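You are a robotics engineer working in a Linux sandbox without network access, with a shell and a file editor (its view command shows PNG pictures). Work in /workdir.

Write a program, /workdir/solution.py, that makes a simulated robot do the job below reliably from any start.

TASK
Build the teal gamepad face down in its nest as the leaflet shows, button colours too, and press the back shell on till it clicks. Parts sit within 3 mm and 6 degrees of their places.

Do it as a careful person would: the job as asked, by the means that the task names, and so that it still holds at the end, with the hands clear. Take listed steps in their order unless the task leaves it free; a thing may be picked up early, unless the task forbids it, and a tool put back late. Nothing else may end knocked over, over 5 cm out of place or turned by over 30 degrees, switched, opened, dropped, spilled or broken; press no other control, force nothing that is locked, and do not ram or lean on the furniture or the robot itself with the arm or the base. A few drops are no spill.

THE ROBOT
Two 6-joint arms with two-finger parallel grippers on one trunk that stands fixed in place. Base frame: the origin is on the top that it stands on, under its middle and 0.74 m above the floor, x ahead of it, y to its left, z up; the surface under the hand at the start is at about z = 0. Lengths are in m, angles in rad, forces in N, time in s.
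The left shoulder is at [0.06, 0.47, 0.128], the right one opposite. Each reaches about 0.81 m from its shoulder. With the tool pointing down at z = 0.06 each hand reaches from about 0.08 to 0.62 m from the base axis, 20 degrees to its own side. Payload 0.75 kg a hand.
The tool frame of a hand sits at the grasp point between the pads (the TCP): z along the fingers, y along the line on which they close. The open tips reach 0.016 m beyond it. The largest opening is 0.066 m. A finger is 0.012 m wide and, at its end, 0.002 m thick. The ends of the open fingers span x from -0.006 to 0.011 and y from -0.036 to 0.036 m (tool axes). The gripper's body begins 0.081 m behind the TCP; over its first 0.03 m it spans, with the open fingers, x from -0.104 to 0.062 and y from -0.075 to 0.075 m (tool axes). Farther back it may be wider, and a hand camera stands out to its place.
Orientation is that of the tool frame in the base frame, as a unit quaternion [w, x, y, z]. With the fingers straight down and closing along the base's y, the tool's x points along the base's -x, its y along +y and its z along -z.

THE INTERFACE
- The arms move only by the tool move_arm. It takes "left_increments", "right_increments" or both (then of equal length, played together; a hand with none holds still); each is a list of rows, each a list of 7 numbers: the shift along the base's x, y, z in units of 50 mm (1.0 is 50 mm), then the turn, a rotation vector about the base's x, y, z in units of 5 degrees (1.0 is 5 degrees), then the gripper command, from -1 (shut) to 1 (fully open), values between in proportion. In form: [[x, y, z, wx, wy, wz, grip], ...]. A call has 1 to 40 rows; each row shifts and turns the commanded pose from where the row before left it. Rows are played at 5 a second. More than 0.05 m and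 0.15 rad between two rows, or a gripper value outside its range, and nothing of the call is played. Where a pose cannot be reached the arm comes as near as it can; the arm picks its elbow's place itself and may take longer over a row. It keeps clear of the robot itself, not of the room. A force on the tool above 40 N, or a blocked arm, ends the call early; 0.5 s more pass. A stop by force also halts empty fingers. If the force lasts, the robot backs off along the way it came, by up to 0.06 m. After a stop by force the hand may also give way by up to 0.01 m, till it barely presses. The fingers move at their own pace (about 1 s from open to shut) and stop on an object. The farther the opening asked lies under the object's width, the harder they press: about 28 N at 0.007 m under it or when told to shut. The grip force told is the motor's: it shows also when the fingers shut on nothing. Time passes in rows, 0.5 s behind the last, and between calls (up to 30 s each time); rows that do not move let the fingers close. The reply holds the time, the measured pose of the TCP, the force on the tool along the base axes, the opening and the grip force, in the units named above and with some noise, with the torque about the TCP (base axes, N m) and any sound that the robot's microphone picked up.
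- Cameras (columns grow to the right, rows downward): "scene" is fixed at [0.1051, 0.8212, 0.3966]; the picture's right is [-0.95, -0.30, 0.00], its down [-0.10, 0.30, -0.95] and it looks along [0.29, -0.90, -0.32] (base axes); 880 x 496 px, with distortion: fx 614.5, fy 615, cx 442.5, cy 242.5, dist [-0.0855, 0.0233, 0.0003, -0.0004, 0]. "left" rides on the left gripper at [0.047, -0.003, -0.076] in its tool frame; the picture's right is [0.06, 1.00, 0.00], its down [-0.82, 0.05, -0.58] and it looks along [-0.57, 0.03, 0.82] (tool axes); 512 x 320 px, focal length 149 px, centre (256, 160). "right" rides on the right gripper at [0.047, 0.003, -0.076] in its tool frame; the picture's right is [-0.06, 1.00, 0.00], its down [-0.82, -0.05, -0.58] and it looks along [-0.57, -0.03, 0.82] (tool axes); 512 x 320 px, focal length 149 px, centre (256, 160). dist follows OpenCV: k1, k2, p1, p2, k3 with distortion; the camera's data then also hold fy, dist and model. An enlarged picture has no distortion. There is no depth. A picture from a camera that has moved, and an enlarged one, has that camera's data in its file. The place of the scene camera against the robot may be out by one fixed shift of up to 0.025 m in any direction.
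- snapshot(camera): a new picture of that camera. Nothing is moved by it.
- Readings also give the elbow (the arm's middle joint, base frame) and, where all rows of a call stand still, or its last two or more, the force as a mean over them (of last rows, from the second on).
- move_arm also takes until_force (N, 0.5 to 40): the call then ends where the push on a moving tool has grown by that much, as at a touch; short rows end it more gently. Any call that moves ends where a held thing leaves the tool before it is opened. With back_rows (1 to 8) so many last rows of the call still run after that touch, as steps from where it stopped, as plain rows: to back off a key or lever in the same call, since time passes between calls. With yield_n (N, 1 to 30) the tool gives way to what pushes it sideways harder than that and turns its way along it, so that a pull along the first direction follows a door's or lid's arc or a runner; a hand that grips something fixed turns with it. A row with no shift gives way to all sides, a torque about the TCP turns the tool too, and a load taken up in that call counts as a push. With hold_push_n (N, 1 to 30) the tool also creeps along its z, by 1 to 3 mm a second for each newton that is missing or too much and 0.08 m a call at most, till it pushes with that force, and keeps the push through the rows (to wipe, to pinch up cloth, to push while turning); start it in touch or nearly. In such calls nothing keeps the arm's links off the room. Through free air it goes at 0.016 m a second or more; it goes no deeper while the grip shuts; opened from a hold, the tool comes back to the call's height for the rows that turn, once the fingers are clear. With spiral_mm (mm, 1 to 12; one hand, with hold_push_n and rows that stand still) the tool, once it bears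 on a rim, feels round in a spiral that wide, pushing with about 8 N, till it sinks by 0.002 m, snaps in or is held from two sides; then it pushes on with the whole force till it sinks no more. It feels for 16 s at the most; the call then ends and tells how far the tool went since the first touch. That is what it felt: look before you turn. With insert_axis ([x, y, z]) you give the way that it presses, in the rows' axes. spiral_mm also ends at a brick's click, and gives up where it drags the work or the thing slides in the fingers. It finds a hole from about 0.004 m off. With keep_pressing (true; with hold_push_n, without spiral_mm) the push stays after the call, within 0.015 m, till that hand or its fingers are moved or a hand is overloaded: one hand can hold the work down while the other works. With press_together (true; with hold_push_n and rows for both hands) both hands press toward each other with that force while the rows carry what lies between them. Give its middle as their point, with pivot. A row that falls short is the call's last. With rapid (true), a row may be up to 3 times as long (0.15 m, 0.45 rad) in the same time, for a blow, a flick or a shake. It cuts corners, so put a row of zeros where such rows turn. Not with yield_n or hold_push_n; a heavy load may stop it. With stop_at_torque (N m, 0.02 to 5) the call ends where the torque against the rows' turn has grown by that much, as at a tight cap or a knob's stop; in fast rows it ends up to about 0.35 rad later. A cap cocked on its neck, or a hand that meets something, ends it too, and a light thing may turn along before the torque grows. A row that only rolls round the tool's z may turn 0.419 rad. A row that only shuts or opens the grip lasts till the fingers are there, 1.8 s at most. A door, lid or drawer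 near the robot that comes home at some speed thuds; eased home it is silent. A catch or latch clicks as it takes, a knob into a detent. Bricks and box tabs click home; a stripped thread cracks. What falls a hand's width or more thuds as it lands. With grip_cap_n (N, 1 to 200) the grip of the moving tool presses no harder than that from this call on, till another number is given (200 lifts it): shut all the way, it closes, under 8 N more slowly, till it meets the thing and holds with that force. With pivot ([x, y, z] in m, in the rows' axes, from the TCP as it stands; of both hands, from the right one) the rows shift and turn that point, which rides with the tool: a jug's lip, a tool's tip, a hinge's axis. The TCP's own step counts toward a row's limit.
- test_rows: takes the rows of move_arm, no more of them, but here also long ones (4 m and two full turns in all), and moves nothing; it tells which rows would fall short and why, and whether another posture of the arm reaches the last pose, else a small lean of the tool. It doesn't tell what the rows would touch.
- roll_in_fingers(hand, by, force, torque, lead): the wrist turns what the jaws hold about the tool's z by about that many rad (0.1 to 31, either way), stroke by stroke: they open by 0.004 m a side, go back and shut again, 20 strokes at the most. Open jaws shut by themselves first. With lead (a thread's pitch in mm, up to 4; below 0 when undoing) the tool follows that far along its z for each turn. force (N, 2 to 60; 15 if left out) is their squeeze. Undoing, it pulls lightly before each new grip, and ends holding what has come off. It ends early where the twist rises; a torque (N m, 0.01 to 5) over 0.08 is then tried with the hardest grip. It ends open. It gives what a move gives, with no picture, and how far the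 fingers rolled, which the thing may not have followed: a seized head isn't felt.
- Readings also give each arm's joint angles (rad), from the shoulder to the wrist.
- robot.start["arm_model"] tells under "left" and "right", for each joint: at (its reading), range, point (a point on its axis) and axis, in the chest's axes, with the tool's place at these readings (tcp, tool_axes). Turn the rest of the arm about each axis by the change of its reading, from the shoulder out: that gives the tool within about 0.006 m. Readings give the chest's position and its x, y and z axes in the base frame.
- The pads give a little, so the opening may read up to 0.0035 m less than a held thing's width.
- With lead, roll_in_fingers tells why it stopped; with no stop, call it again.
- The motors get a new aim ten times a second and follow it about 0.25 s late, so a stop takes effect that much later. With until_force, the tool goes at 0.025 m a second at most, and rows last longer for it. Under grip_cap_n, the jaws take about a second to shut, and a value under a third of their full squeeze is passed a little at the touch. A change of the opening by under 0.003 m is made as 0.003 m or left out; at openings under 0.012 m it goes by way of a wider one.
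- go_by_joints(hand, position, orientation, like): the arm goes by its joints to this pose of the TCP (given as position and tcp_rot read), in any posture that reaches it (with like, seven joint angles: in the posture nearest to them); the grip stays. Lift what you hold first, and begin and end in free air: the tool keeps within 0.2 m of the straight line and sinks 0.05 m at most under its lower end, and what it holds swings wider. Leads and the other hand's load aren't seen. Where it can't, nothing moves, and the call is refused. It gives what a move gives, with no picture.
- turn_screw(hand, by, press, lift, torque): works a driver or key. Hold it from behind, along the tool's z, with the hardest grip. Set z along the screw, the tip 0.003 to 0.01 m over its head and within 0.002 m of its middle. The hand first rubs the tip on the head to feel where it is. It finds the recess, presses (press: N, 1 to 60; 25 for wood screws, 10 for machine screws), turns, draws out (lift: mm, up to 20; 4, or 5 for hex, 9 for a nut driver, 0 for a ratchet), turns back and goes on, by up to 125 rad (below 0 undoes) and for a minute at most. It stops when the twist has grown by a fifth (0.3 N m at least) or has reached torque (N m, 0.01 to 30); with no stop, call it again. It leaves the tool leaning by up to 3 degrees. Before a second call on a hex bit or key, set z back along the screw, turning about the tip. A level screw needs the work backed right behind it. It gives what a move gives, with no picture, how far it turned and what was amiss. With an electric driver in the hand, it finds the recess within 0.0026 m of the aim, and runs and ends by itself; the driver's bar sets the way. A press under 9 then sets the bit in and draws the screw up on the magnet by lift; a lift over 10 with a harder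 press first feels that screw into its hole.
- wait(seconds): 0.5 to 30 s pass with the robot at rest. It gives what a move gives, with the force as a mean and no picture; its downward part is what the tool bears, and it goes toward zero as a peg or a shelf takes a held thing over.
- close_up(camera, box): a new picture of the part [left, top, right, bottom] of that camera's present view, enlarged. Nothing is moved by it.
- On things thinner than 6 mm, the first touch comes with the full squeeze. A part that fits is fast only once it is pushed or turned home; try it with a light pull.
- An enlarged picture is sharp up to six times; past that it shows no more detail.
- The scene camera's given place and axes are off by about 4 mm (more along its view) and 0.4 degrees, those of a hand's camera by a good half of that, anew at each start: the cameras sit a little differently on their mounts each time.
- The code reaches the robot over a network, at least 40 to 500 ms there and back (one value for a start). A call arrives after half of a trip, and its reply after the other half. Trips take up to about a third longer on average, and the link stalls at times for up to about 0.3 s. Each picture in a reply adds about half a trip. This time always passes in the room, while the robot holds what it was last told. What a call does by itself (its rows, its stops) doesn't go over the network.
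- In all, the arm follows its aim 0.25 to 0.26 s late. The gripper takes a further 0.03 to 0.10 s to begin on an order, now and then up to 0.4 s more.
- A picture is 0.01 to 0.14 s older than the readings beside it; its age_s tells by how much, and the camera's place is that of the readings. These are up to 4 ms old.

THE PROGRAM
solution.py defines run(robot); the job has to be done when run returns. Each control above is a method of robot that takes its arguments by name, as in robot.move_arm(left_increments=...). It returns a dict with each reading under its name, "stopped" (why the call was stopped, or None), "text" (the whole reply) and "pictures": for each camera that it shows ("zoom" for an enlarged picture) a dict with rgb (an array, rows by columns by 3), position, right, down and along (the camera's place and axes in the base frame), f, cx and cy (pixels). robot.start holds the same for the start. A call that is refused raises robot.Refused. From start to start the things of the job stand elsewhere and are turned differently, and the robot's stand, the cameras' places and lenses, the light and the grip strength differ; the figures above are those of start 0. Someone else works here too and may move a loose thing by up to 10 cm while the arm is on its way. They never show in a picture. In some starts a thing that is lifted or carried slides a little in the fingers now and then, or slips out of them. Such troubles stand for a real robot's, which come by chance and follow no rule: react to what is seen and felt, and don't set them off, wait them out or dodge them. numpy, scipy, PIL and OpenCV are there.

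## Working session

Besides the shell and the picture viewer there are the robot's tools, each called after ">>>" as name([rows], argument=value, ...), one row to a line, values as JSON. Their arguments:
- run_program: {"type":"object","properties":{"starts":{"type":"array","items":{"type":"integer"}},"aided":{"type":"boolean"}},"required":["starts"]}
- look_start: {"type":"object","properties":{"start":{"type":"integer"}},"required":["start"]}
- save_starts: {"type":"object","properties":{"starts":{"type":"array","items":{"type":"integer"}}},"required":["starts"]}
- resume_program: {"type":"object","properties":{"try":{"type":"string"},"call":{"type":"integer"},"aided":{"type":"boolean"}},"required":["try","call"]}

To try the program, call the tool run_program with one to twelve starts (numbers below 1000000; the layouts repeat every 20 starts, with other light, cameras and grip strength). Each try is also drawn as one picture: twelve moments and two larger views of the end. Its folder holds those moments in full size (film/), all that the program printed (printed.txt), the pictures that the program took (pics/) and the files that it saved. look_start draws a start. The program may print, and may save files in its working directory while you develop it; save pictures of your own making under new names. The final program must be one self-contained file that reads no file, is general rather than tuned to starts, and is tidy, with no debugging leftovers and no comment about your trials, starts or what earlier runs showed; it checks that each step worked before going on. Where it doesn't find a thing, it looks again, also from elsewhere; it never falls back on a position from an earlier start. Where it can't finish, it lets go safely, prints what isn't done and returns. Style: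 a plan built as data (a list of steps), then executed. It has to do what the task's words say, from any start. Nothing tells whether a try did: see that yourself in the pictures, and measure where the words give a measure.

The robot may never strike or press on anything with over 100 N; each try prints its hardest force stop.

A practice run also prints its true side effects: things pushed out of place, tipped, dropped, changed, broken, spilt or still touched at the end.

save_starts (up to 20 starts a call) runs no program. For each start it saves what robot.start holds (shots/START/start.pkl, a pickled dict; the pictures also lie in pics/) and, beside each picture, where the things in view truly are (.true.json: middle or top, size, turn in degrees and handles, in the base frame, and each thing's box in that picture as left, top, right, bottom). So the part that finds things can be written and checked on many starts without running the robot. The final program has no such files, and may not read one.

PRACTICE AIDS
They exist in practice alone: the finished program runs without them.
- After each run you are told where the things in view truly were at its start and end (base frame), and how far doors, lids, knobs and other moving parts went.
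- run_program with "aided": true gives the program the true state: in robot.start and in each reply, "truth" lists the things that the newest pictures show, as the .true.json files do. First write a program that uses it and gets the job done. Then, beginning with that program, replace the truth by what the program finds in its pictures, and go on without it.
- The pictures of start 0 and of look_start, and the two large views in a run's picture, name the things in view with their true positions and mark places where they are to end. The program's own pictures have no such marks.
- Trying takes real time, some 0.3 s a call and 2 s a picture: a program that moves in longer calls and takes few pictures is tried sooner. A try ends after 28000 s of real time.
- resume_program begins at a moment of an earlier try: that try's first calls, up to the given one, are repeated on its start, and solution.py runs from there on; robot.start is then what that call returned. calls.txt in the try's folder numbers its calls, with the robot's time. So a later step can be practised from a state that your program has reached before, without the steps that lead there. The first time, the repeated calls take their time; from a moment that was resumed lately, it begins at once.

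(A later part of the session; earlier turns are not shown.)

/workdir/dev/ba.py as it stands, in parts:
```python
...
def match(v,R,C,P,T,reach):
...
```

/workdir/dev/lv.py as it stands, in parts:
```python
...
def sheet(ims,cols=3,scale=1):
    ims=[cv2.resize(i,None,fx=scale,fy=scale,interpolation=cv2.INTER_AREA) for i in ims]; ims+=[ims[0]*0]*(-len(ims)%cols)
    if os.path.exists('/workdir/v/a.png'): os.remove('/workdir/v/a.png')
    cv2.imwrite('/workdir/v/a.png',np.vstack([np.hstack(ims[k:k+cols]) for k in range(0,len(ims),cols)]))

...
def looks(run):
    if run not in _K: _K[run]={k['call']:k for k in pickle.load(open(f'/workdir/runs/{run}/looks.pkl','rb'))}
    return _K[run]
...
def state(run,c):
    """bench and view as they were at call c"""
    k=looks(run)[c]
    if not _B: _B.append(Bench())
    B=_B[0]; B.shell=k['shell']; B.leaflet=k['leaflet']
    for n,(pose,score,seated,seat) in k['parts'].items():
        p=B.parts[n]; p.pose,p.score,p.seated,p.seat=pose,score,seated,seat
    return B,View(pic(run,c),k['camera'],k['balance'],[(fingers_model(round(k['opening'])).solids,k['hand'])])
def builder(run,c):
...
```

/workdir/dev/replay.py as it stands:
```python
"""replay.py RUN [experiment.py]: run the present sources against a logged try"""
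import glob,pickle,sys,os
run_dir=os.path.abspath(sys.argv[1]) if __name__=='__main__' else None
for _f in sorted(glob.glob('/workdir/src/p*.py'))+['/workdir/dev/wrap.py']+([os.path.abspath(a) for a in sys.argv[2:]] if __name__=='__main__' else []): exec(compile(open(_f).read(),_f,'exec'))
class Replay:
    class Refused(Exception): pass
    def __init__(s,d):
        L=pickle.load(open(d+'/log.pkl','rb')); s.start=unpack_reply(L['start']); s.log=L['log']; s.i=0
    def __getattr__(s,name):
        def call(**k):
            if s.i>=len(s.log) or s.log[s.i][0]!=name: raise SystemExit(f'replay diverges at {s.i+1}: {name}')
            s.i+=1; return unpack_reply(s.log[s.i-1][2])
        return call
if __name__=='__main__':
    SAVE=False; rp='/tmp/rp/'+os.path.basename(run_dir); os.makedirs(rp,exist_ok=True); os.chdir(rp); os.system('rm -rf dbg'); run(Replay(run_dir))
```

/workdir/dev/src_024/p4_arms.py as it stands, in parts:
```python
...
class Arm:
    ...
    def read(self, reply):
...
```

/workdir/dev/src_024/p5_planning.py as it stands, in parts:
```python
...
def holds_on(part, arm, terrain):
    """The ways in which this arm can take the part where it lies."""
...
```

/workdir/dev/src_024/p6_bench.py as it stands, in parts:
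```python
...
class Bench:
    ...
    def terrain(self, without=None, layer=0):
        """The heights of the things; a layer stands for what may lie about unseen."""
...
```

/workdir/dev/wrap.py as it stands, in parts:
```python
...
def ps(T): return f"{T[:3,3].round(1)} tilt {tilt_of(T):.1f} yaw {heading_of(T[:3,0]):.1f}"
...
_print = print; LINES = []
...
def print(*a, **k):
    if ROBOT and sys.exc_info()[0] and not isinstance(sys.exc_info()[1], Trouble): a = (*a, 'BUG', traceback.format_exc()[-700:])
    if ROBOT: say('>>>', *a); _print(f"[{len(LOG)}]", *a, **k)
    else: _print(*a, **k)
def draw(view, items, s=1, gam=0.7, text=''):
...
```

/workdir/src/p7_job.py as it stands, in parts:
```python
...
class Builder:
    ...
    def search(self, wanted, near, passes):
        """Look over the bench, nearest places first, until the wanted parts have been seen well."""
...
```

>>> run_program(starts=[100,101,102,103,104,105,106,107])

```text
start 100: the program ran to its end; ended at 721 s after 378 calls; force stops 0; side effects: none; picture: runs/025_start100/film.png
truly, at the start (base frame, m): red pad button middle [0.391, -0.117, 0.013], turned 118.0 degrees; yellow pad button middle [0.496, 0.031, 0.007], turned 95.0 degrees; blue pad button middle [0.426, 0.038, 0.013], turned 29.0 degrees; green pad button middle [0.447, -0.016, 0.013], turned 86.0 degrees; direction cross middle [0.234, 0.289, 0.014], turned 38.0 degrees; contact pad middle [0.305, 0.24, 0.016], turned -90.0 degrees; contact pad middle [0.305, 0.3, 0.016], turned -90.0 degrees; main board middle [0.474, -0.123, 0.015], turned -69.0 degrees; flat battery middle [0.345, -0.165, 0.011], turned -90.0 degrees; upright rumble motor middle [0.413, -0.017, 0.017], turned -80.0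 degrees; upright rumble motor middle [0.241, -0.096, 0.017], turned 29.0 degrees; teal back shell middle [0.416, 0.245, 0.015], turned -90.0 degrees; front shell middle [0.328, 0.05, 0.032], turned -90.0 degrees; grey work board middle [0.35, 0.05, 0.022], turned -90.0 degrees; teal gamepad leaflet middle [0.615, 0.05, 0.133], turned -90.0 degrees; blue jack plug middle [0.438, -0.376, 0.006], turned -90.0 degrees
truly, at the end (base frame, m): red pad button middle [0.392, -0.117, 0.013], turned 118.0 degrees; yellow pad button middle [0.496, 0.031, 0.007], turned 95.0 degrees; blue pad button middle [0.427, 0.038, 0.013], turned 29.0 degrees; green pad button middle [0.448, -0.016, 0.013], turned 86.0 degrees; direction cross middle [0.25, 0.284, 0.014], turned 22.0 degrees; contact pad middle [0.306, 0.24, 0.016], turned -90.0 degrees; contact pad middle [0.179, 0.025, 0.002], turned -140.0 degrees; main board middle [0.402, -0.047, 0.022], turned -102.0 degrees; flat battery middle [0.349, 0.038, 0.032], turned -114.0 degrees; upright rumble motor middle [0.414, -0.017, 0.017], turned -80.0 degrees; upright rumble motor middle [0.242, -0.096, 0.017], turned 28.0 degrees; teal back shell middle [0.386, 0.127, 0.015], turned -53.0 degrees; front shell middle [0.329, 0.05, 0.032], turned -90.0 degrees; grey work board middle [0.351, 0.05, 0.022], turned -90.0 degrees; blue patch lead middle [0.304, -0.478, 0.002]; yellow patch lead middle [0.329, -0.478, 0.002]
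[39] The leaflet shows: {'far': 'red', 'left': 'yellow', 'near': 'blue', 'right': 'green'}
[231] T battery neither hand can take the battery on from where it is
[378] sim 721 real 1140 cpu 188

start 101: the program ran to its end; ended at 909 s after 378 calls; force stops 0; side effects: none; picture: runs/025_start101/film.png
truly, at the start (base frame, m): red pad button middle [0.386, 0.026, 0.013], turned -133.0 degrees; yellow pad button middle [0.477, -0.152, 0.013], turned -13.0 degrees; blue pad button middle [0.393, -0.034, 0.013], turned 0.0 degrees; green pad button middle [0.379, -0.174, 0.013], turned -115.0 degrees; direction cross middle [0.235, 0.106, 0.014], turned 112.0 degrees; contact pad middle [0.305, 0.14, 0.016], turned -90.0 degrees; contact pad middle [0.305, 0.2, 0.016], turned -90.0 degrees; main board middle [0.43, -0.235, 0.022], turned -90.0 degrees; flat battery middle [0.345, -0.265, 0.011], turned -90.0 degrees; upright rumble motor middle [0.499, -0.003, 0.011], turned -94.0 degrees; upright rumble motor middle [0.209, -0.241, 0.011], turned 6.0 degrees; teal back shell middle [0.416, 0.145, 0.015], turned -90.0 degrees; front shell middle [0.328, -0.05, 0.032], turned -90.0 degrees; grey work board middle [0.35, -0.05, 0.022], turned -90.0 degrees; teal gamepad leaflet middle [0.614, 0.03, 0.133], turned -89.0 degrees; blue jack plug middle [0.438, -0.476, 0.006], turned -90.0 degrees
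truly, at the end (base frame, m): red pad button middle [0.386, 0.026, 0.013], turned -133.0 degrees; yellow pad button middle [0.477, -0.152, 0.013], turned -13.0 degrees; blue pad button middle [0.393, -0.034, 0.013], turned 0.0 degrees; green pad button middle [0.379, -0.174, 0.013], turned -115.0 degrees; direction cross middle [0.304, -0.04, 0.02], turned 105.0 degrees; contact pad middle [0.34, 0.039, 0.022], turned -78.0 degrees; contact pad middle [0.343, 0.016, 0.041], turned -94.0 degrees; main board middle [0.423, -0.217, 0.033], turned -87.0 degrees; flat battery middle [0.341, -0.153, 0.025], turned -88.0 degrees; upright rumble motor middle [0.499, -0.003, 0.011], turned -94.0 degrees; upright rumble motor middle [0.209, -0.241, 0.011], turned 6.0 degrees; teal back shell middle [0.368, 0.009, 0.042], turned -80.0 degrees; front shell middle [0.329, -0.05, 0.032], turned -90.0 degrees; grey work board middle [0.35, -0.05, 0.022], turned -90.0 degrees; yellow cloth middle [0.299, 0.502, 0.023], its own corners [[0.297, 0.508, 0.001], [0.269, 0.407, 0.001], [0.282, 0.477, 0.06], [0.32, 0.62, 0.001]], 22% lying open; teal gamepad leaflet middle [0.614, 0.03, 0.133], turned -89.0 degrees
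[38] The leaflet shows: {'far': 'red', 'left': 'yellow', 'near': 'blue', 'right': 'green'}
[378] sim 908 real 1333 cpu 219

start 102: the program ran to its end; ended at 778 s after 362 calls; force stops 0; side effects: none; picture: runs/025_start102/film.png
truly, at the start (base frame, m): red pad button middle [0.361, -0.175, 0.013], turned 95.0 degrees; yellow pad button middle [0.333, -0.237, 0.013], turned 2.0 degrees; blue pad button middle [0.449, -0.082, 0.007], turned 93.0 degrees; green pad button middle [0.36, -0.071, 0.013], turned 58.0 degrees; direction cross middle [0.218, 0.032, 0.014], turned -52.0 degrees; contact pad middle [0.255, 0.09, 0.016], turned -90.0 degrees; contact pad middle [0.255, 0.15, 0.016], turned -90.0 degrees; main board middle [0.38, -0.285, 0.022], turned -90.0 degrees; flat battery middle [0.314, -0.301, 0.011], turned -155.0 degrees; upright rumble motor middle [0.423, -0.147, 0.017], turned -12.0 degrees; upright rumble motor middle [0.162, -0.148, 0.014], turned -10.0 degrees; teal back shell middle [0.366, 0.095, 0.015], turned -90.0 degrees; front shell middle [0.278, -0.1, 0.032], turned -90.0 degrees; grey work board middle [0.3, -0.1, 0.022], turned -90.0 degrees; teal gamepad leaflet middle [0.571, -0.105, 0.133], turned -90.0 degrees; yellow cloth middle [0.249, 0.452, 0.023], its own corners [[0.247, 0.458, 0.001], [0.219, 0.357, 0.001], [0.232, 0.427, 0.06], [0.27, 0.57, 0.001]], 22% lying open
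truly, at the end (base frame, m): red pad button middle [0.368, -0.17, 0.013], turned 90.0 degrees; yellow pad button middle [0.338, -0.241, 0.013], turned 0.0 degrees; blue pad button middle [0.449, -0.082, 0.007], turned 93.0 degrees; green pad button middle [0.373, -0.053, 0.012], turned -71.0 degrees; direction cross middle [0.222, 0.035, 0.014], turned -80.0 degrees; contact pad middle [0.257, 0.085, 0.017], turned -92.0 degrees; contact pad middle [0.276, 0.058, 0.008], turned -68.0 degrees; main board middle [0.369, -0.159, 0.015], turned -100.0 degrees; flat battery middle [0.298, -0.146, 0.036], turned 113.0 degrees; upright rumble motor middle [0.423, -0.147, 0.017], turned -12.0 degrees; upright rumble motor middle [0.162, -0.148, 0.014], turned -10.0 degrees; teal back shell middle [0.316, -0.055, 0.039], turned -75.0 degrees; front shell middle [0.278, -0.1, 0.032], turned -90.0 degrees; grey work board middle [0.3, -0.1, 0.022], turned -90.0 degrees; yellow cloth middle [0.249, 0.452, 0.023], its own corners [[0.247, 0.458, 0.001], [0.219, 0.357, 0.001], [0.232, 0.427, 0.06], [0.27, 0.57, 0.001]], 22% lying open; teal gamepad leaflet middle [0.571, -0.105, 0.133], turned -90.0 degrees
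[38] The leaflet shows: {'far': 'red', 'left': 'yellow', 'near': 'blue', 'right': 'green'}
[171] T left pad the fingers missed the left pad
[362] T back shell the fingers do not get around the back shell
[362] sim 778 real 1219 cpu 207

start 103: the program ran to its end; ended at 899 s after 371 calls; force stops 0; side effects: none; picture: runs/025_start103/film.png
truly, at the start (base frame, m): red pad button middle [0.371, -0.19, 0.013], turned -31.0 degrees; yellow pad button middle [0.396, -0.13, 0.013], turned 25.0 degrees; blue pad button middle [0.459, 0.043, 0.013], turned 94.0 degrees; green pad button middle [0.49, -0.156, 0.007], turned 103.0 degrees; direction cross middle [0.237, 0.15, 0.014], turned 66.0 degrees; contact pad middle [0.305, 0.14, 0.016], turned -90.0 degrees; contact pad middle [0.305, 0.2, 0.016], turned -90.0 degrees; main board middle [0.43, -0.235, 0.022], turned -90.0 degrees; flat battery middle [0.362, -0.254, 0.011], turned 74.0 degrees; upright rumble motor middle [0.445, -0.142, 0.017], turned -80.0 degrees; upright rumble motor middle [0.254, -0.279, 0.017], turned -17.0 degrees; teal back shell middle [0.416, 0.145, 0.015], turned -90.0 degrees; front shell middle [0.328, -0.05, 0.032], turned -90.0 degrees; grey work board middle [0.35, -0.05, 0.022], turned -90.0 degrees; teal gamepad leaflet middle [0.617, -0.057, 0.133], turned -90.0 degrees; blue jack plug middle [0.438, -0.476, 0.006], turned -90.0 degrees
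truly, at the end (base frame, m): red pad button middle [0.371, -0.19, 0.013], turned -31.0 degrees; yellow pad button middle [0.39, -0.14, 0.012], turned 50.0 degrees; blue pad button middle [0.459, 0.043, 0.013], turned 94.0 degrees; direction cross middle [0.285, 0.028, 0.043], turned 13.0 degrees; contact pad middle [0.305, 0.14, 0.016], turned -90.0 degrees; contact pad middle [0.342, 0.014, 0.036], turned -89.0 degrees; main board middle [0.387, -0.106, 0.029], turned -82.0 degrees; flat battery middle [0.34, -0.071, 0.036], turned -121.0 degrees; upright rumble motor middle [0.445, -0.142, 0.017], turned -80.0 degrees; upright rumble motor middle [0.254, -0.279, 0.017], turned -17.0 degrees; teal back shell middle [0.381, 0.005, 0.042], turned -67.0 degrees; front shell middle [0.328, -0.05, 0.032], turned -90.0 degrees; grey work board middle [0.35, -0.05, 0.022], turned -90.0 degrees; yellow cloth middle [0.299, 0.501, 0.023], its own corners [[0.298, 0.508, 0.001], [0.269, 0.407, 0.001], [0.282, 0.477, 0.06], [0.32, 0.619, 0.001]], 22% lying open; teal gamepad leaflet middle [0.617, -0.057, 0.133], turned -90.0 degrees; blue jack plug middle [0.438, -0.476, 0.006], turned -90.0 degrees
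[38] The leaflet shows: {'far': 'red', 'left': 'yellow', 'near': 'blue', 'right': 'green'}
[334] T main board the main board is no longer where it was
[371] sim 898 real 1335 cpu 226

start 104: the program ran to its end; ended at 670 s after 300 calls; force stops 0; side effects: pad back is still touched; picture: runs/025_start104/film.png
truly, at the start (base frame, m): red pad button middle [0.342, 0.139, 0.013], turned 83.0 degrees; yellow pad button middle [0.492, -0.066, 0.007], turned -34.0 degrees; blue pad button middle [0.401, -0.04, 0.013], turned -52.0 degrees; green pad button middle [0.385, 0.078, 0.013], turned -118.0 degrees; direction cross middle [0.231, 0.21, 0.014], turned 124.0 degrees; contact pad middle [0.305, 0.19, 0.016], turned -90.0 degrees; contact pad middle [0.305, 0.25, 0.016], turned -90.0 degrees; main board middle [0.461, -0.19, 0.022], turned 83.0 degrees; flat battery middle [0.381, -0.196, 0.011], turned -108.0 degrees; upright rumble motor middle [0.385, -0.134, 0.017], turned -46.0 degrees; upright rumble motor middle [0.209, -0.179, 0.013], turned -28.0 degrees; teal back shell middle [0.416, 0.195, 0.015], turned -90.0 degrees; front shell middle [0.328, 0.0, 0.032], turned -90.0 degrees; grey work board middle [0.35, 0.0, 0.022], turned -90.0 degrees; teal gamepad leaflet middle [0.621, -0.006, 0.133], turned -91.0 degrees; yellow cloth middle [0.299, 0.551, 0.023], its own corners [[0.298, 0.558, 0.001], [0.269, 0.457, 0.001], [0.282, 0.527, 0.06], [0.32, 0.669, 0.001]], 22% lying open
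truly, at the end (base frame, m): red pad button middle [0.342, 0.139, 0.013], turned 83.0 degrees; yellow pad button middle [0.492, -0.066, 0.007], turned -34.0 degrees; blue pad button middle [0.401, -0.04, 0.013], turned -52.0 degrees; green pad button middle [0.372, 0.067, 0.012], turned 130.0 degrees; direction cross middle [0.36, -0.051, 0.032], turned -123.0 degrees; contact pad middle [0.313, 0.194, 0.016], turned -51.0 degrees; contact pad middle [0.334, 0.257, 0.008], turned -97.0 degrees; main board middle [0.496, -0.149, 0.018], turned 91.0 degrees; flat battery middle [0.337, -0.034, 0.037], turned -96.0 degrees; upright rumble motor middle [0.385, -0.134, 0.017], turned -46.0 degrees; upright rumble motor middle [0.209, -0.179, 0.013], turned -28.0 degrees; teal back shell middle [0.405, 0.089, 0.053], turned -73.0 degrees; front shell middle [0.328, 0.0, 0.032], turned -90.0 degrees; grey work board middle [0.35, 0.0, 0.022], turned -90.0 degrees; teal gamepad leaflet middle [0.621, -0.006, 0.133], turned -91.0 degrees; blue patch lead middle [0.303, -0.528, 0.002]
[38] The leaflet shows: {'far': 'red', 'left': 'yellow', 'near': 'blue', 'right': 'green'}
[261] T main board the main board is no longer where it was
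[300] T back shell the fingers missed the back shell
[300] sim 670 real 1156 cpu 239

start 105: the program ran to its end; ended at 632 s after 281 calls; force stops 0; side effects: none; picture: runs/025_start105/film.png
truly, at the start (base frame, m): red pad button middle [0.336, -0.232, 0.013], turned 152.0 degrees; yellow pad button middle [0.4, -0.113, 0.013], turned 50.0 degrees; blue pad button middle [0.475, -0.102, 0.013], turned -116.0 degrees; green pad button middle [0.358, -0.191, 0.013], turned -78.0 degrees; direction cross middle [0.235, 0.029, 0.014], turned -62.0 degrees; contact pad middle [0.305, 0.09, 0.016], turned -90.0 degrees; contact pad middle [0.305, 0.15, 0.016], turned -90.0 degrees; main board middle [0.43, -0.285, 0.022], turned -90.0 degrees; flat battery middle [0.356, -0.314, 0.011], turned -113.0 degrees; upright rumble motor middle [0.493, -0.236, 0.013], turned -134.0 degrees; upright rumble motor middle [0.238, -0.332, 0.017], turned -167.0 degrees; teal back shell middle [0.416, 0.095, 0.015], turned -90.0 degrees; front shell middle [0.328, -0.1, 0.032], turned -90.0 degrees; grey work board middle [0.35, -0.1, 0.022], turned -90.0 degrees; blue jack plug middle [0.438, -0.526, 0.006], turned -90.0 degrees; yellow jack plug middle [0.466, -0.544, 0.006], turned -90.0 degrees
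truly, at the end (base frame, m): red pad button middle [0.336, -0.232, 0.013], turned 152.0 degrees; yellow pad button middle [0.4, -0.113, 0.013], turned 50.0 degrees; blue pad button middle [0.475, -0.102, 0.013], turned -116.0 degrees; green pad button middle [0.358, -0.191, 0.013], turned -78.0 degrees; direction cross middle [0.299, -0.036, 0.042], turned -42.0 degrees; contact pad middle [0.305, 0.09, 0.016], turned -90.0 degrees; contact pad middle [0.335, 0.013, 0.008], turned -92.0 degrees; main board middle [0.429, -0.27, 0.032], turned -97.0 degrees; flat battery middle [0.356, -0.314, 0.011], turned -113.0 degrees; upright rumble motor middle [0.491, -0.236, 0.011], turned -135.0 degrees; upright rumble motor middle [0.238, -0.332, 0.017], turned -167.0 degrees; teal back shell middle [0.341, -0.082, 0.044], turned -94.0 degrees; front shell middle [0.328, -0.1, 0.032], turned -90.0 degrees; grey work board middle [0.35, -0.1, 0.022], turned -90.0 degrees; yellow cloth middle [0.299, 0.452, 0.023], its own corners [[0.297, 0.458, 0.001], [0.269, 0.357, 0.001], [0.282, 0.427, 0.06], [0.32, 0.57, 0.001]], 22% lying open; teal gamepad leaflet middle [0.622, -0.082, 0.133], turned -89.0 degrees
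[38] The leaflet shows: {'far': 'red', 'left': 'yellow', 'near': 'blue', 'right': 'green'}
[173] T left pad neither hand can take the left pad on from where it is
[175] T battery neither hand can take the battery on from where it is
[281] sim 632 real 1036 cpu 190

start 106: the program ran to its end; ended at 843 s after 330 calls; force stops 0; side effects: none; picture: runs/025_start106/film.png
truly, at the start (base frame, m): red pad button middle [0.369, 0.036, 0.013], turned -77.0 degrees; yellow pad button middle [0.316, -0.091, 0.013], turned -153.0 degrees; blue pad button middle [0.419, 0.018, 0.013], turned 178.0 degrees; green pad button middle [0.36, 0.072, 0.013], turned -54.0 degrees; direction cross middle [0.189, 0.091, 0.014], turned -79.0 degrees; contact pad middle [0.255, 0.19, 0.016], turned -90.0 degrees; contact pad middle [0.255, 0.25, 0.016], turned -90.0 degrees; main board middle [0.38, -0.185, 0.022], turned -90.0 degrees; flat battery middle [0.295, -0.215, 0.011], turned -90.0 degrees; upright rumble motor middle [0.443, -0.179, 0.013], turned 29.0 degrees; upright rumble motor middle [0.141, -0.037, 0.011], turned -147.0 degrees; teal back shell middle [0.366, 0.195, 0.015], turned -90.0 degrees; front shell middle [0.278, 0.0, 0.032], turned -90.0 degrees; grey work board middle [0.3, 0.0, 0.022], turned -90.0 degrees; teal gamepad leaflet middle [0.565, 0.0, 0.133], turned -90.0 degrees; blue jack plug middle [0.388, -0.426, 0.006], turned -90.0 degrees
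truly, at the end (base frame, m): red pad button middle [0.369, 0.036, 0.013], turned -77.0 degrees; yellow pad button middle [0.326, -0.088, 0.012], turned -118.0 degrees; blue pad button middle [0.419, 0.018, 0.013], turned 178.0 degrees; green pad button middle [0.36, 0.072, 0.013], turned -54.0 degrees; direction cross middle [0.307, 0.004, 0.035], turned 115.0 degrees; contact pad middle [0.255, 0.19, 0.016], turned -90.0 degrees; contact pad middle [0.294, 0.064, 0.039], turned -85.0 degrees; main board middle [0.31, 0.004, 0.039], turned -90.0 degrees; flat battery middle [0.285, -0.097, 0.027], turned -75.0 degrees; upright rumble motor middle [0.441, -0.179, 0.011], turned 27.0 degrees; upright rumble motor middle [0.141, -0.037, 0.011], turned -147.0 degrees; teal back shell middle [0.348, 0.193, 0.015], turned -75.0 degrees; blue jack plug middle [0.388, -0.426, 0.006], turned -90.0 degrees; front shell middle [0.278, 0.0, 0.032], turned -90.0 degrees; blue patch lead middle [0.254, -0.528, 0.002]; grey work board middle [0.3, 0.0, 0.022], turned -90.0 degrees
[38] The leaflet shows: {'far': 'red', 'left': 'yellow', 'near': 'blue', 'right': 'green'}
[96] T cross the cross is no longer where it was
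[148] T left pad the left pad is no longer where it was
[330] sim 843 real 1276 cpu 252

start 107: the program ran to its end; ended at 568 s after 288 calls; force stops 0; side effects: none; picture: runs/025_start107/film.png
truly, at the start (base frame, m): red pad button middle [0.492, 0.068, 0.007], turned -129.0 degrees; yellow pad button middle [0.382, -0.228, 0.013], turned 131.0 degrees; blue pad button middle [0.499, -0.159, 0.006], turned -49.0 degrees; green pad button middle [0.397, -0.152, 0.013], turned 1.0 degrees; direction cross middle [0.358, 0.28, 0.008], turned -101.0 degrees; contact pad middle [0.305, 0.14, 0.016], turned -90.0 degrees; contact pad middle [0.305, 0.2, 0.016], turned -90.0 degrees; main board middle [0.43, -0.235, 0.022], turned -90.0 degrees; flat battery middle [0.468, -0.079, 0.011], turned -19.0 degrees; upright rumble motor middle [0.357, -0.161, 0.017], turned -104.0 degrees; upright rumble motor middle [0.175, -0.101, 0.011], turned 78.0 degrees; teal back shell middle [0.416, 0.145, 0.015], turned -90.0 degrees; front shell middle [0.328, -0.05, 0.032], turned -90.0 degrees; grey work board middle [0.35, -0.05, 0.022], turned -90.0 degrees; teal gamepad leaflet middle [0.615, -0.05, 0.133], turned -90.0 degrees; blue jack plug middle [0.438, -0.476, 0.006], turned -90.0 degrees
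truly, at the end (base frame, m): red pad button middle [0.492, 0.068, 0.007], turned -129.0 degrees; yellow pad button middle [0.382, -0.228, 0.013], turned 131.0 degrees; blue pad button middle [0.499, -0.159, 0.006], turned -49.0 degrees; green pad button middle [0.35, -0.114, 0.012], turned 19.0 degrees; direction cross middle [0.339, -0.075, 0.035], turned -70.0 degrees; contact pad middle [0.315, 0.15, 0.023], turned -90.0 degrees; contact pad middle [0.319, 0.13, 0.023], turned -90.0 degrees; main board middle [0.389, -0.145, 0.026], turned -86.0 degrees; flat battery middle [0.411, -0.049, 0.011], turned -86.0 degrees; upright rumble motor middle [0.357, -0.161, 0.017], turned -104.0 degrees; upright rumble motor middle [0.175, -0.101, 0.011], turned 78.0 degrees; teal back shell middle [0.361, -0.006, 0.041], turned -82.0 degrees; front shell middle [0.328, -0.05, 0.032], turned -90.0 degrees; grey work board middle [0.349, -0.05, 0.022], turned -90.0 degrees; teal gamepad leaflet middle [0.615, -0.05, 0.133], turned -90.0 degrees; blue jack plug middle [0.438, -0.476, 0.006], turned -90.0 degrees
[38] The leaflet shows: {'far': 'red', 'left': 'yellow', 'near': 'blue', 'right': 'green'}
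[170] T left pad the fingers missed the left pad
[194] T battery neither hand can take the battery on from where it is
[288] T back shell the fingers do not get around the back shell
[288] sim 568 real 944 cpu 177
```

```bash
cd /workdir; cat > dev/dr.py <<'E'
import re,glob,sys
for f in sorted(glob.glob(f'/workdir/runs/{sys.argv[1]}_*/dev.txt')):
    out=[];name=''
    for l in open(f):
        m=re.search(r'===== (.*)',l)
        if m: out.append('\n   '+m[1][-7:]+':'); continue
        c=re.match(r'\[(\d+)',l); c=c[1] if c else ''
        if 'landed' in l:
            m=re.search(r'\] tilt ([\d.]+).* ([\d.]+)$',l.strip()); out.append(f"t{float(m[1]):.0f}/{m[2]}" if m else 'none')
        if 'LOST' in l: out.append(f'LOST@{c}')
        if '>>> T ' in l: out.append(f'T@{c}')
    print(f.split('/')[-2],' '.join(out).replace('\n  ',' |'))
E
python3 dev/dr.py 025
```

```text
025_start100  | cross: t1/0.79 LOST@85  | eft pad: t1/0.97 t1/0.96 t2/0.91  | battery: t1/0.79 t1/0.98 t27/0.66 T@231  | n board: t1/0.85 t1/0.87 t0/0.77 t0/0.86  | k shell: t3/0.90 t0/0.91 t0/0.88
025_start101  | cross: t1/0.81 t2/0.70 LOST@114  | eft pad: t6/0.56 t5/0.66 t1/0.80 none LOST@204  | battery: t2/0.79 none LOST@250  | n board: t87/0.57 LOST@285  | k shell: t0/0.89 t16/0.85 t23/0.88 t24/0.50 LOST@370
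025_start102  | cross: t0/0.86 t0/0.83 t1/0.78 t0/0.77  | eft pad: t2/0.54 T@171  | battery: t10/0.84 t2/0.61 LOST@214  | n board: t1/0.82 t1/0.81 t1/0.82 none LOST@288  | k shell: t1/0.86 t26/0.84 t7/0.57 T@362
025_start103  | cross: t0/0.75 t1/0.84 t3/0.68 LOST@133  | eft pad: t5/0.75 t1/0.74 t1/0.90 t9/0.75  | battery: t5/0.52 t18/0.58 LOST@265  | n board: t1/0.78 t1/0.77 t53/0.59 T@334  | k shell: t17/0.60 LOST@363
025_start104  | cross: t16/0.71 t2/0.51 LOST@109  | eft pad: t7/0.75 t4/0.69 t31/0.59 t1/0.81  | battery: none LOST@223  | n board: t88/0.75 T@261  | k shell: t23/0.85 T@300
025_start105  | cross: t0/0.85 t1/0.88 t1/0.83 none LOST@130  | eft pad: t1/0.95 t1/0.91 T@173  | battery: T@175  | n board: t68/0.51 LOST@204  | k shell: t22/0.78 t25/0.95 t8/0.93 t11/0.94
025_start106  | cross: t6/0.80 T@96  | eft pad: t26/0.72 t27/0.71 t9/0.90 T@148  | battery: t22/0.54 LOST@179  | n board: t40/0.75 t49/0.68 t32/0.83 t30/0.81  | k shell: t0/0.94 t0/0.93 t0/0.93 t0/0.93
025_start107  | cross: t2/0.79 t2/0.75 t18/0.79 t1/0.84  | eft pad: t6/0.54 T@170  | battery: t4/0.89 T@194  | n board: t8/0.82 LOST@221  | k shell: t1/0.91 t2/0.91 t26/0.86 T@288
```

```bash
cd /workdir/dev; cat > dsh.py <<'E'
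"""dsh.py COLS SCALE start:call ... (run prefix via RUN env): raw view at or before the call"""
from lv import *
ims=[]
for a in sys.argv[3:]:
    s,c=a.split(':'); run=[d for d in sorted(os.listdir('/workdir/runs')) if d.endswith('start'+s)][-1] if '_' not in s else s
    c=max(k for k in looks(run) if k<=int(c)); B,v=state(run,c); ims.append(draw(v,[],text=f"{s}:{c} {looks(run)[c]['who']}"))
sheet(ims,int(sys.argv[1]),float(sys.argv[2]))
E
grep -h "LOST\|>>> T \|=====" ../runs/025_start10[0-7]/dev.txt >/dev/null; for s in 100 101 102 103 104 105 106 107; do echo -n "$s: "; grep "LOST\|>>> T " ../runs/025_start$s/dev.txt | awk '{printf "%s %s %s %s; ", $1,$3,$4,$5}'; echo; done
python3 dsh.py 4 0.75 100:83 101:112 103:131 104:107 105:136 106:96 101:210 102:167 105:173 106:148 107:166 100:231 101:256 102:212 103:263 104:229 106:177 107:194 105:175 107:221
```

```text
100: [85 LOST cross ; [231 >>> T battery; 
101: [114 LOST cross ; [204 LOST left pad; [250 LOST battery ; [285 LOST main board; [370 LOST back shell; 
102: [171 >>> T left; [214 LOST battery ; [288 LOST main board; [362 >>> T back; 
103: [133 LOST cross ; [265 LOST battery ; [334 >>> T main; [363 LOST back shell; 
104: [109 LOST cross ; [223 LOST battery ; [261 >>> T main; [300 >>> T back; 
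105: [130 LOST cross ; [173 >>> T left; [175 >>> T battery; [204 LOST main board; 
106: [96 >>> T cross; [148 >>> T left; [179 LOST battery ; 
107: [170 >>> T left; [194 >>> T battery; [221 LOST main board; [288 >>> T back; 
```

View /workdir/v/a.png

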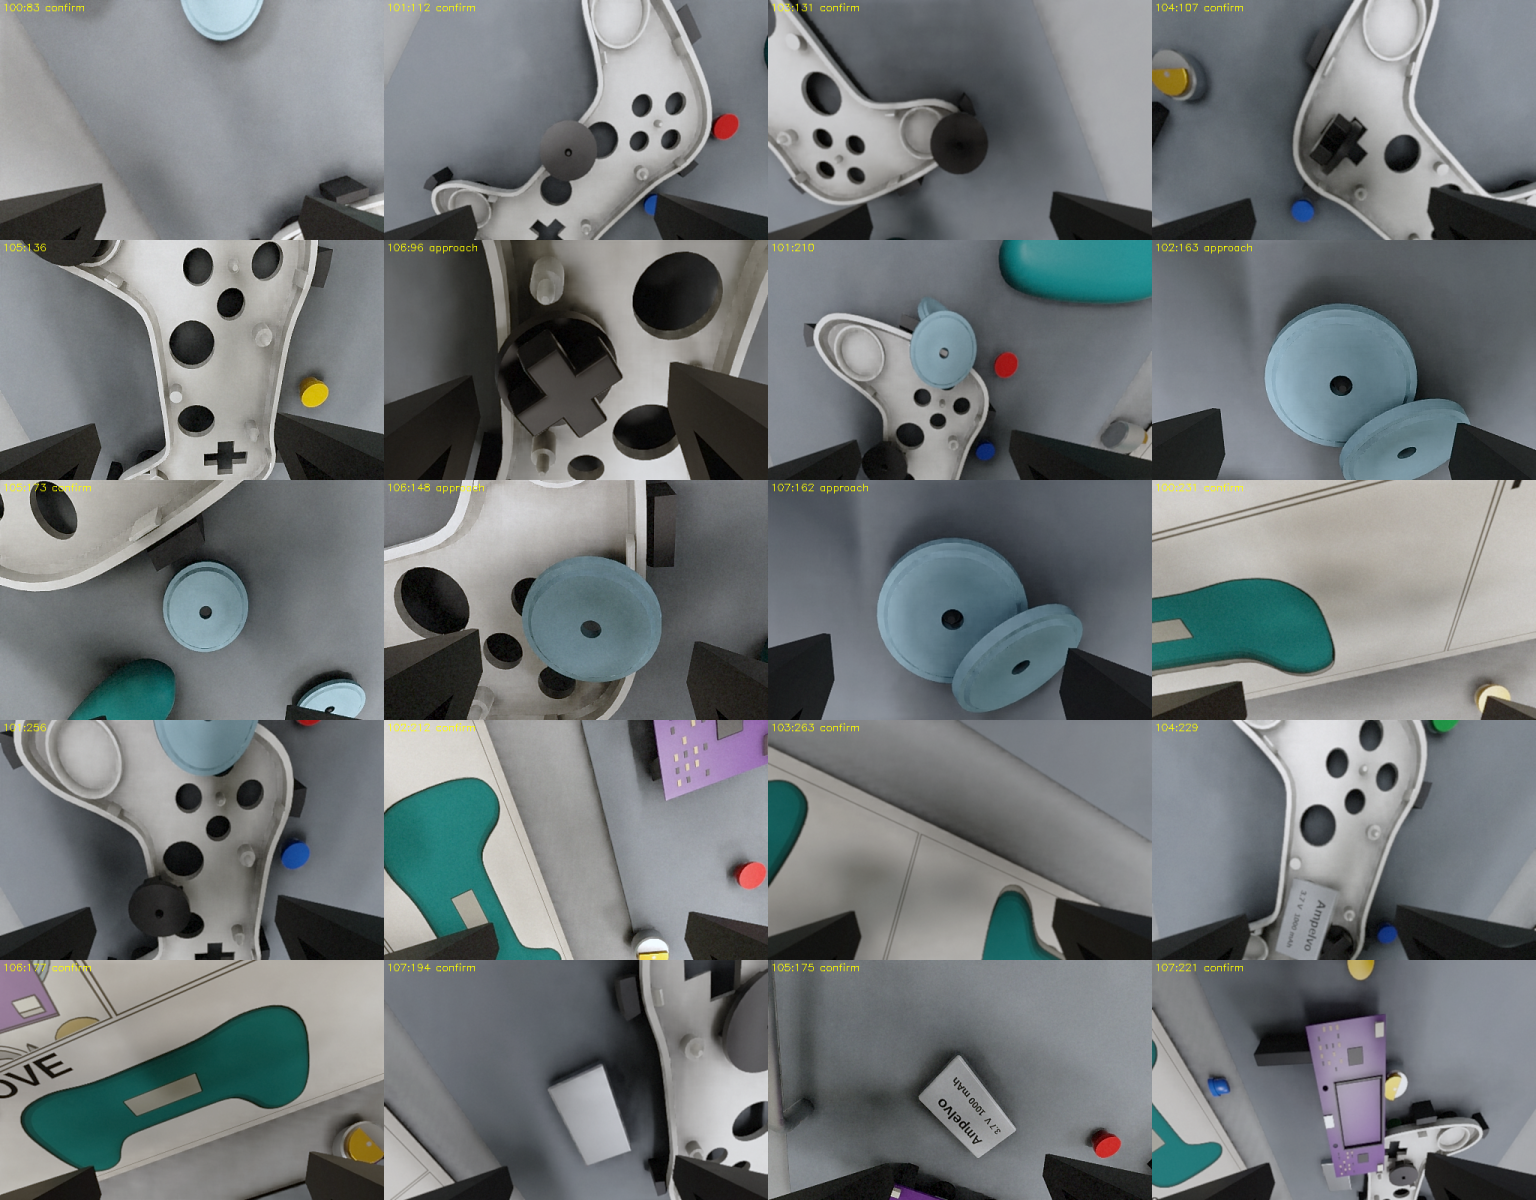

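```bash
cd /workdir/dev; cat > t17.py <<'E'
import re,glob,collections,numpy as np
D=collections.defaultdict(list)
for f in sorted(glob.glob('/workdir/runs/02[14]_*/dev.txt')):
    s=f.split('start')[1].split('/')[0]; name='';first=False;cur=None
    L=open(f).read().split('\n')
    for i,l in enumerate(L):
        m=re.search(r'===== (.*)',l)
        if m: name=m[1].split()[-1]
        if 'down pick' in l: first=True; left=float(l.split('left')[1].split()[0])
        if 'measure_load' in l and first:
            first=False; c=l.split()[0]
            best=max([x for x in L[i:i+2] if x.startswith(c+' ') and 'measure_load' in x],key=lambda x:float(re.search(r'q([\d.]+)',x)[1]))
            v=np.array(re.search(r'n\d+ \[(.*?)\]',best)[1].split(),float); D[name].append((v[2],v[0],v[4],s,c[1:],left))
for n,v in D.items():
    z=np.array([a[0] for a in v]); print(n,len(v),'z pct',np.percentile(z,[5,25,50,75,95]).round(1),'big:',' '.join(f"{a[3]}@{a[4]}:z{a[0]},x{a[1]},r{a[2]}" for a in v if abs(a[0])>2 or abs(a[1])>2.5 or abs(a[2])>6))
E
python3 t17.py; cat > t18.py <<'E'
from lv import *
from replay import _print
b,v=builder('025_start105',175); B=b.bench
for n,p in B.parts.items(): _print(n,None if p.pose is None else ps(p.pose),round(p.score,2))
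p=B.parts['battery']; T=B.terrain(without=p)
holds=[h for a in b.arms for h in holds_on(p,a,T)]; _print(len(holds))
E
python3 t18.py; sed -n '/===== battery/,/===== main/p' ../runs/025_start105/dev.txt
```

```text
button 84 z pct [-0.7  0.1  0.4  0.6  1.1] big: 47@156:z-1.7,x0.5,r12.2 5@134:z0.6,x-6.0,r-26.1 5@161:z-1.5,x-0.9,r-13.2
cross 32 z pct [-0.4 -0.2  0.   0.1  0.2] big: 
pad 41 z pct [-0.6 -0.2  0.   0.4  1. ] big: 
motor 42 z pct [-0.3  0.   0.2  0.4  0.7] big: 75@319:z-2.1,x0.3,r5.8
board 16 z pct [-0.4  0.5  0.6  0.9  0.9] big: 
battery 15 z pct [-0.1  0.1  0.2  0.2  0.7] big: 
shell 15 z pct [-0.2  0.   0.3  1.   5.9] big: 14@512:z7.1,x2.4,r3.0 57@727:z5.4,x2.1,r2.3
red button [ 337.7 -227.1    5.4] tilt 6.4 yaw 3.0 0.97
yellow button [ 400.  -107.2    5.5] tilt 3.4 yaw 4.7 0.88
green button [ 361.8 -182.7    5.4] tilt 22.7 yaw 6.7 0.9
blue button [474.4 -95.4   5.5] tilt 7.5 yaw 1.9 0.97
cross None 0.0
left pad [331.1  17.1   5.3] tilt 0.1 yaw -1.3 0.87
left motor [ 487.7 -231.     4.5] tilt 18.0 yaw -48.9 0.86
right pad [302.1  95.7  13.8] tilt 1.1 yaw 0.2 0.91
right motor [ 238.6 -328.1    6.1] tilt 1.2 yaw -76.4 0.89
main board [ 430.1 -279.3   31.3] tilt 0.4 yaw 0.4 0.86
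battery [ 357.3 -310.6    4.3] tilt 1.7 yaw 158.1 0.93
back shell [435.3 100.6   6.1] tilt 0.3 yaw 0.3 0.87
58
[173 398s] ===== battery
[175 404s] located [ 358.5 -308.1    1.1] tilt 0.1 yaw -22.4 s0.88
[175 404s] >>> T battery neither hand can take the battery on from where it is
[175 404s] ===== main board
```

```bash
cd /workdir/dev; python3 dsh.py 4 0.75 101:283 101:285 102:290 103:334 104:259 104:261 105:202 105:204 101:368 102:356 103:361 104:296 107:281 107:217 106:283 106:262; for s in 102 104 107; do tail -7 ../runs/025_start$s/dev.txt | head -6 | cut -c1-200; done
```

```text
[351 752s] landed back shell [328.1 -50.4  28. ] tilt 7.0 yaw 15.8 0.57
[355 761s] located [321.9 -50.2  21.8] tilt 28.5 yaw 14.3 s0.87
[355 761s] plan right final c6.4 w58.3 o66.0 pick az 104 lean -30 put az 90 lean -10 q3 1.79
[357 768s]   approach q0.95 n166 [ 1.5 -0.8 -0.  -0.7  0.6  0. ] 
[361 776s]   down pick left 13.5 [ 3.7  1.2 13.5  0.8 -0.5 -0.5] 30.4/1.7/4 15.3/0.1/7 13.5/3.4/12
[362 778s] >>> T back shell the fingers do not get around the back shell
[288 652s] located [382.7  88.4  22. ] tilt 22.9 yaw -0.9 s0.80
[288 652s] plan left final c4.0 w58.3 o66.0 pick az -91 lean -23 put az -90 lean -0 q3 0.97
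[290 655s]   approach q0.96 n178 [ 0.9  0.7  0.6  0.5  0.6 -0.1] 
[294 662s]   down pick left -1.0 [ 0.5  1.4 -1.   0.3  0.2 -0.1] 30.2/0.4/4 15.1/0.8/4 9.7/0.9/7 -1.0/1.5/2
[298 666s]   grip 16.2
[300 670s] >>> T back shell the fingers missed the back shell
[279 551s] landed back shell [374.4  -4.7  25. ] tilt 25.5 yaw 5.7 0.86
[281 555s] located [375.   -4.3  25.2] tilt 25.0 yaw 5.6 s0.90
[281 555s] plan left final c5.6 w58.3 o66.0 pick az -84 lean -31 put az -90 lean -15 q3 0.99
[283 560s]   approach q0.92 n170 [ 0.5 -0.3 -0.7 -0.6  0.3 -0. ] 
[287 566s]   down pick left 14.6 [ 5.3  1.  11.2 -0.7 -0.3  0.2] 27.8/1.0/4 16.3/0.3/6 14.6/4.7/8
[288 568s] >>> T back shell the fingers do not get around the back shell
```

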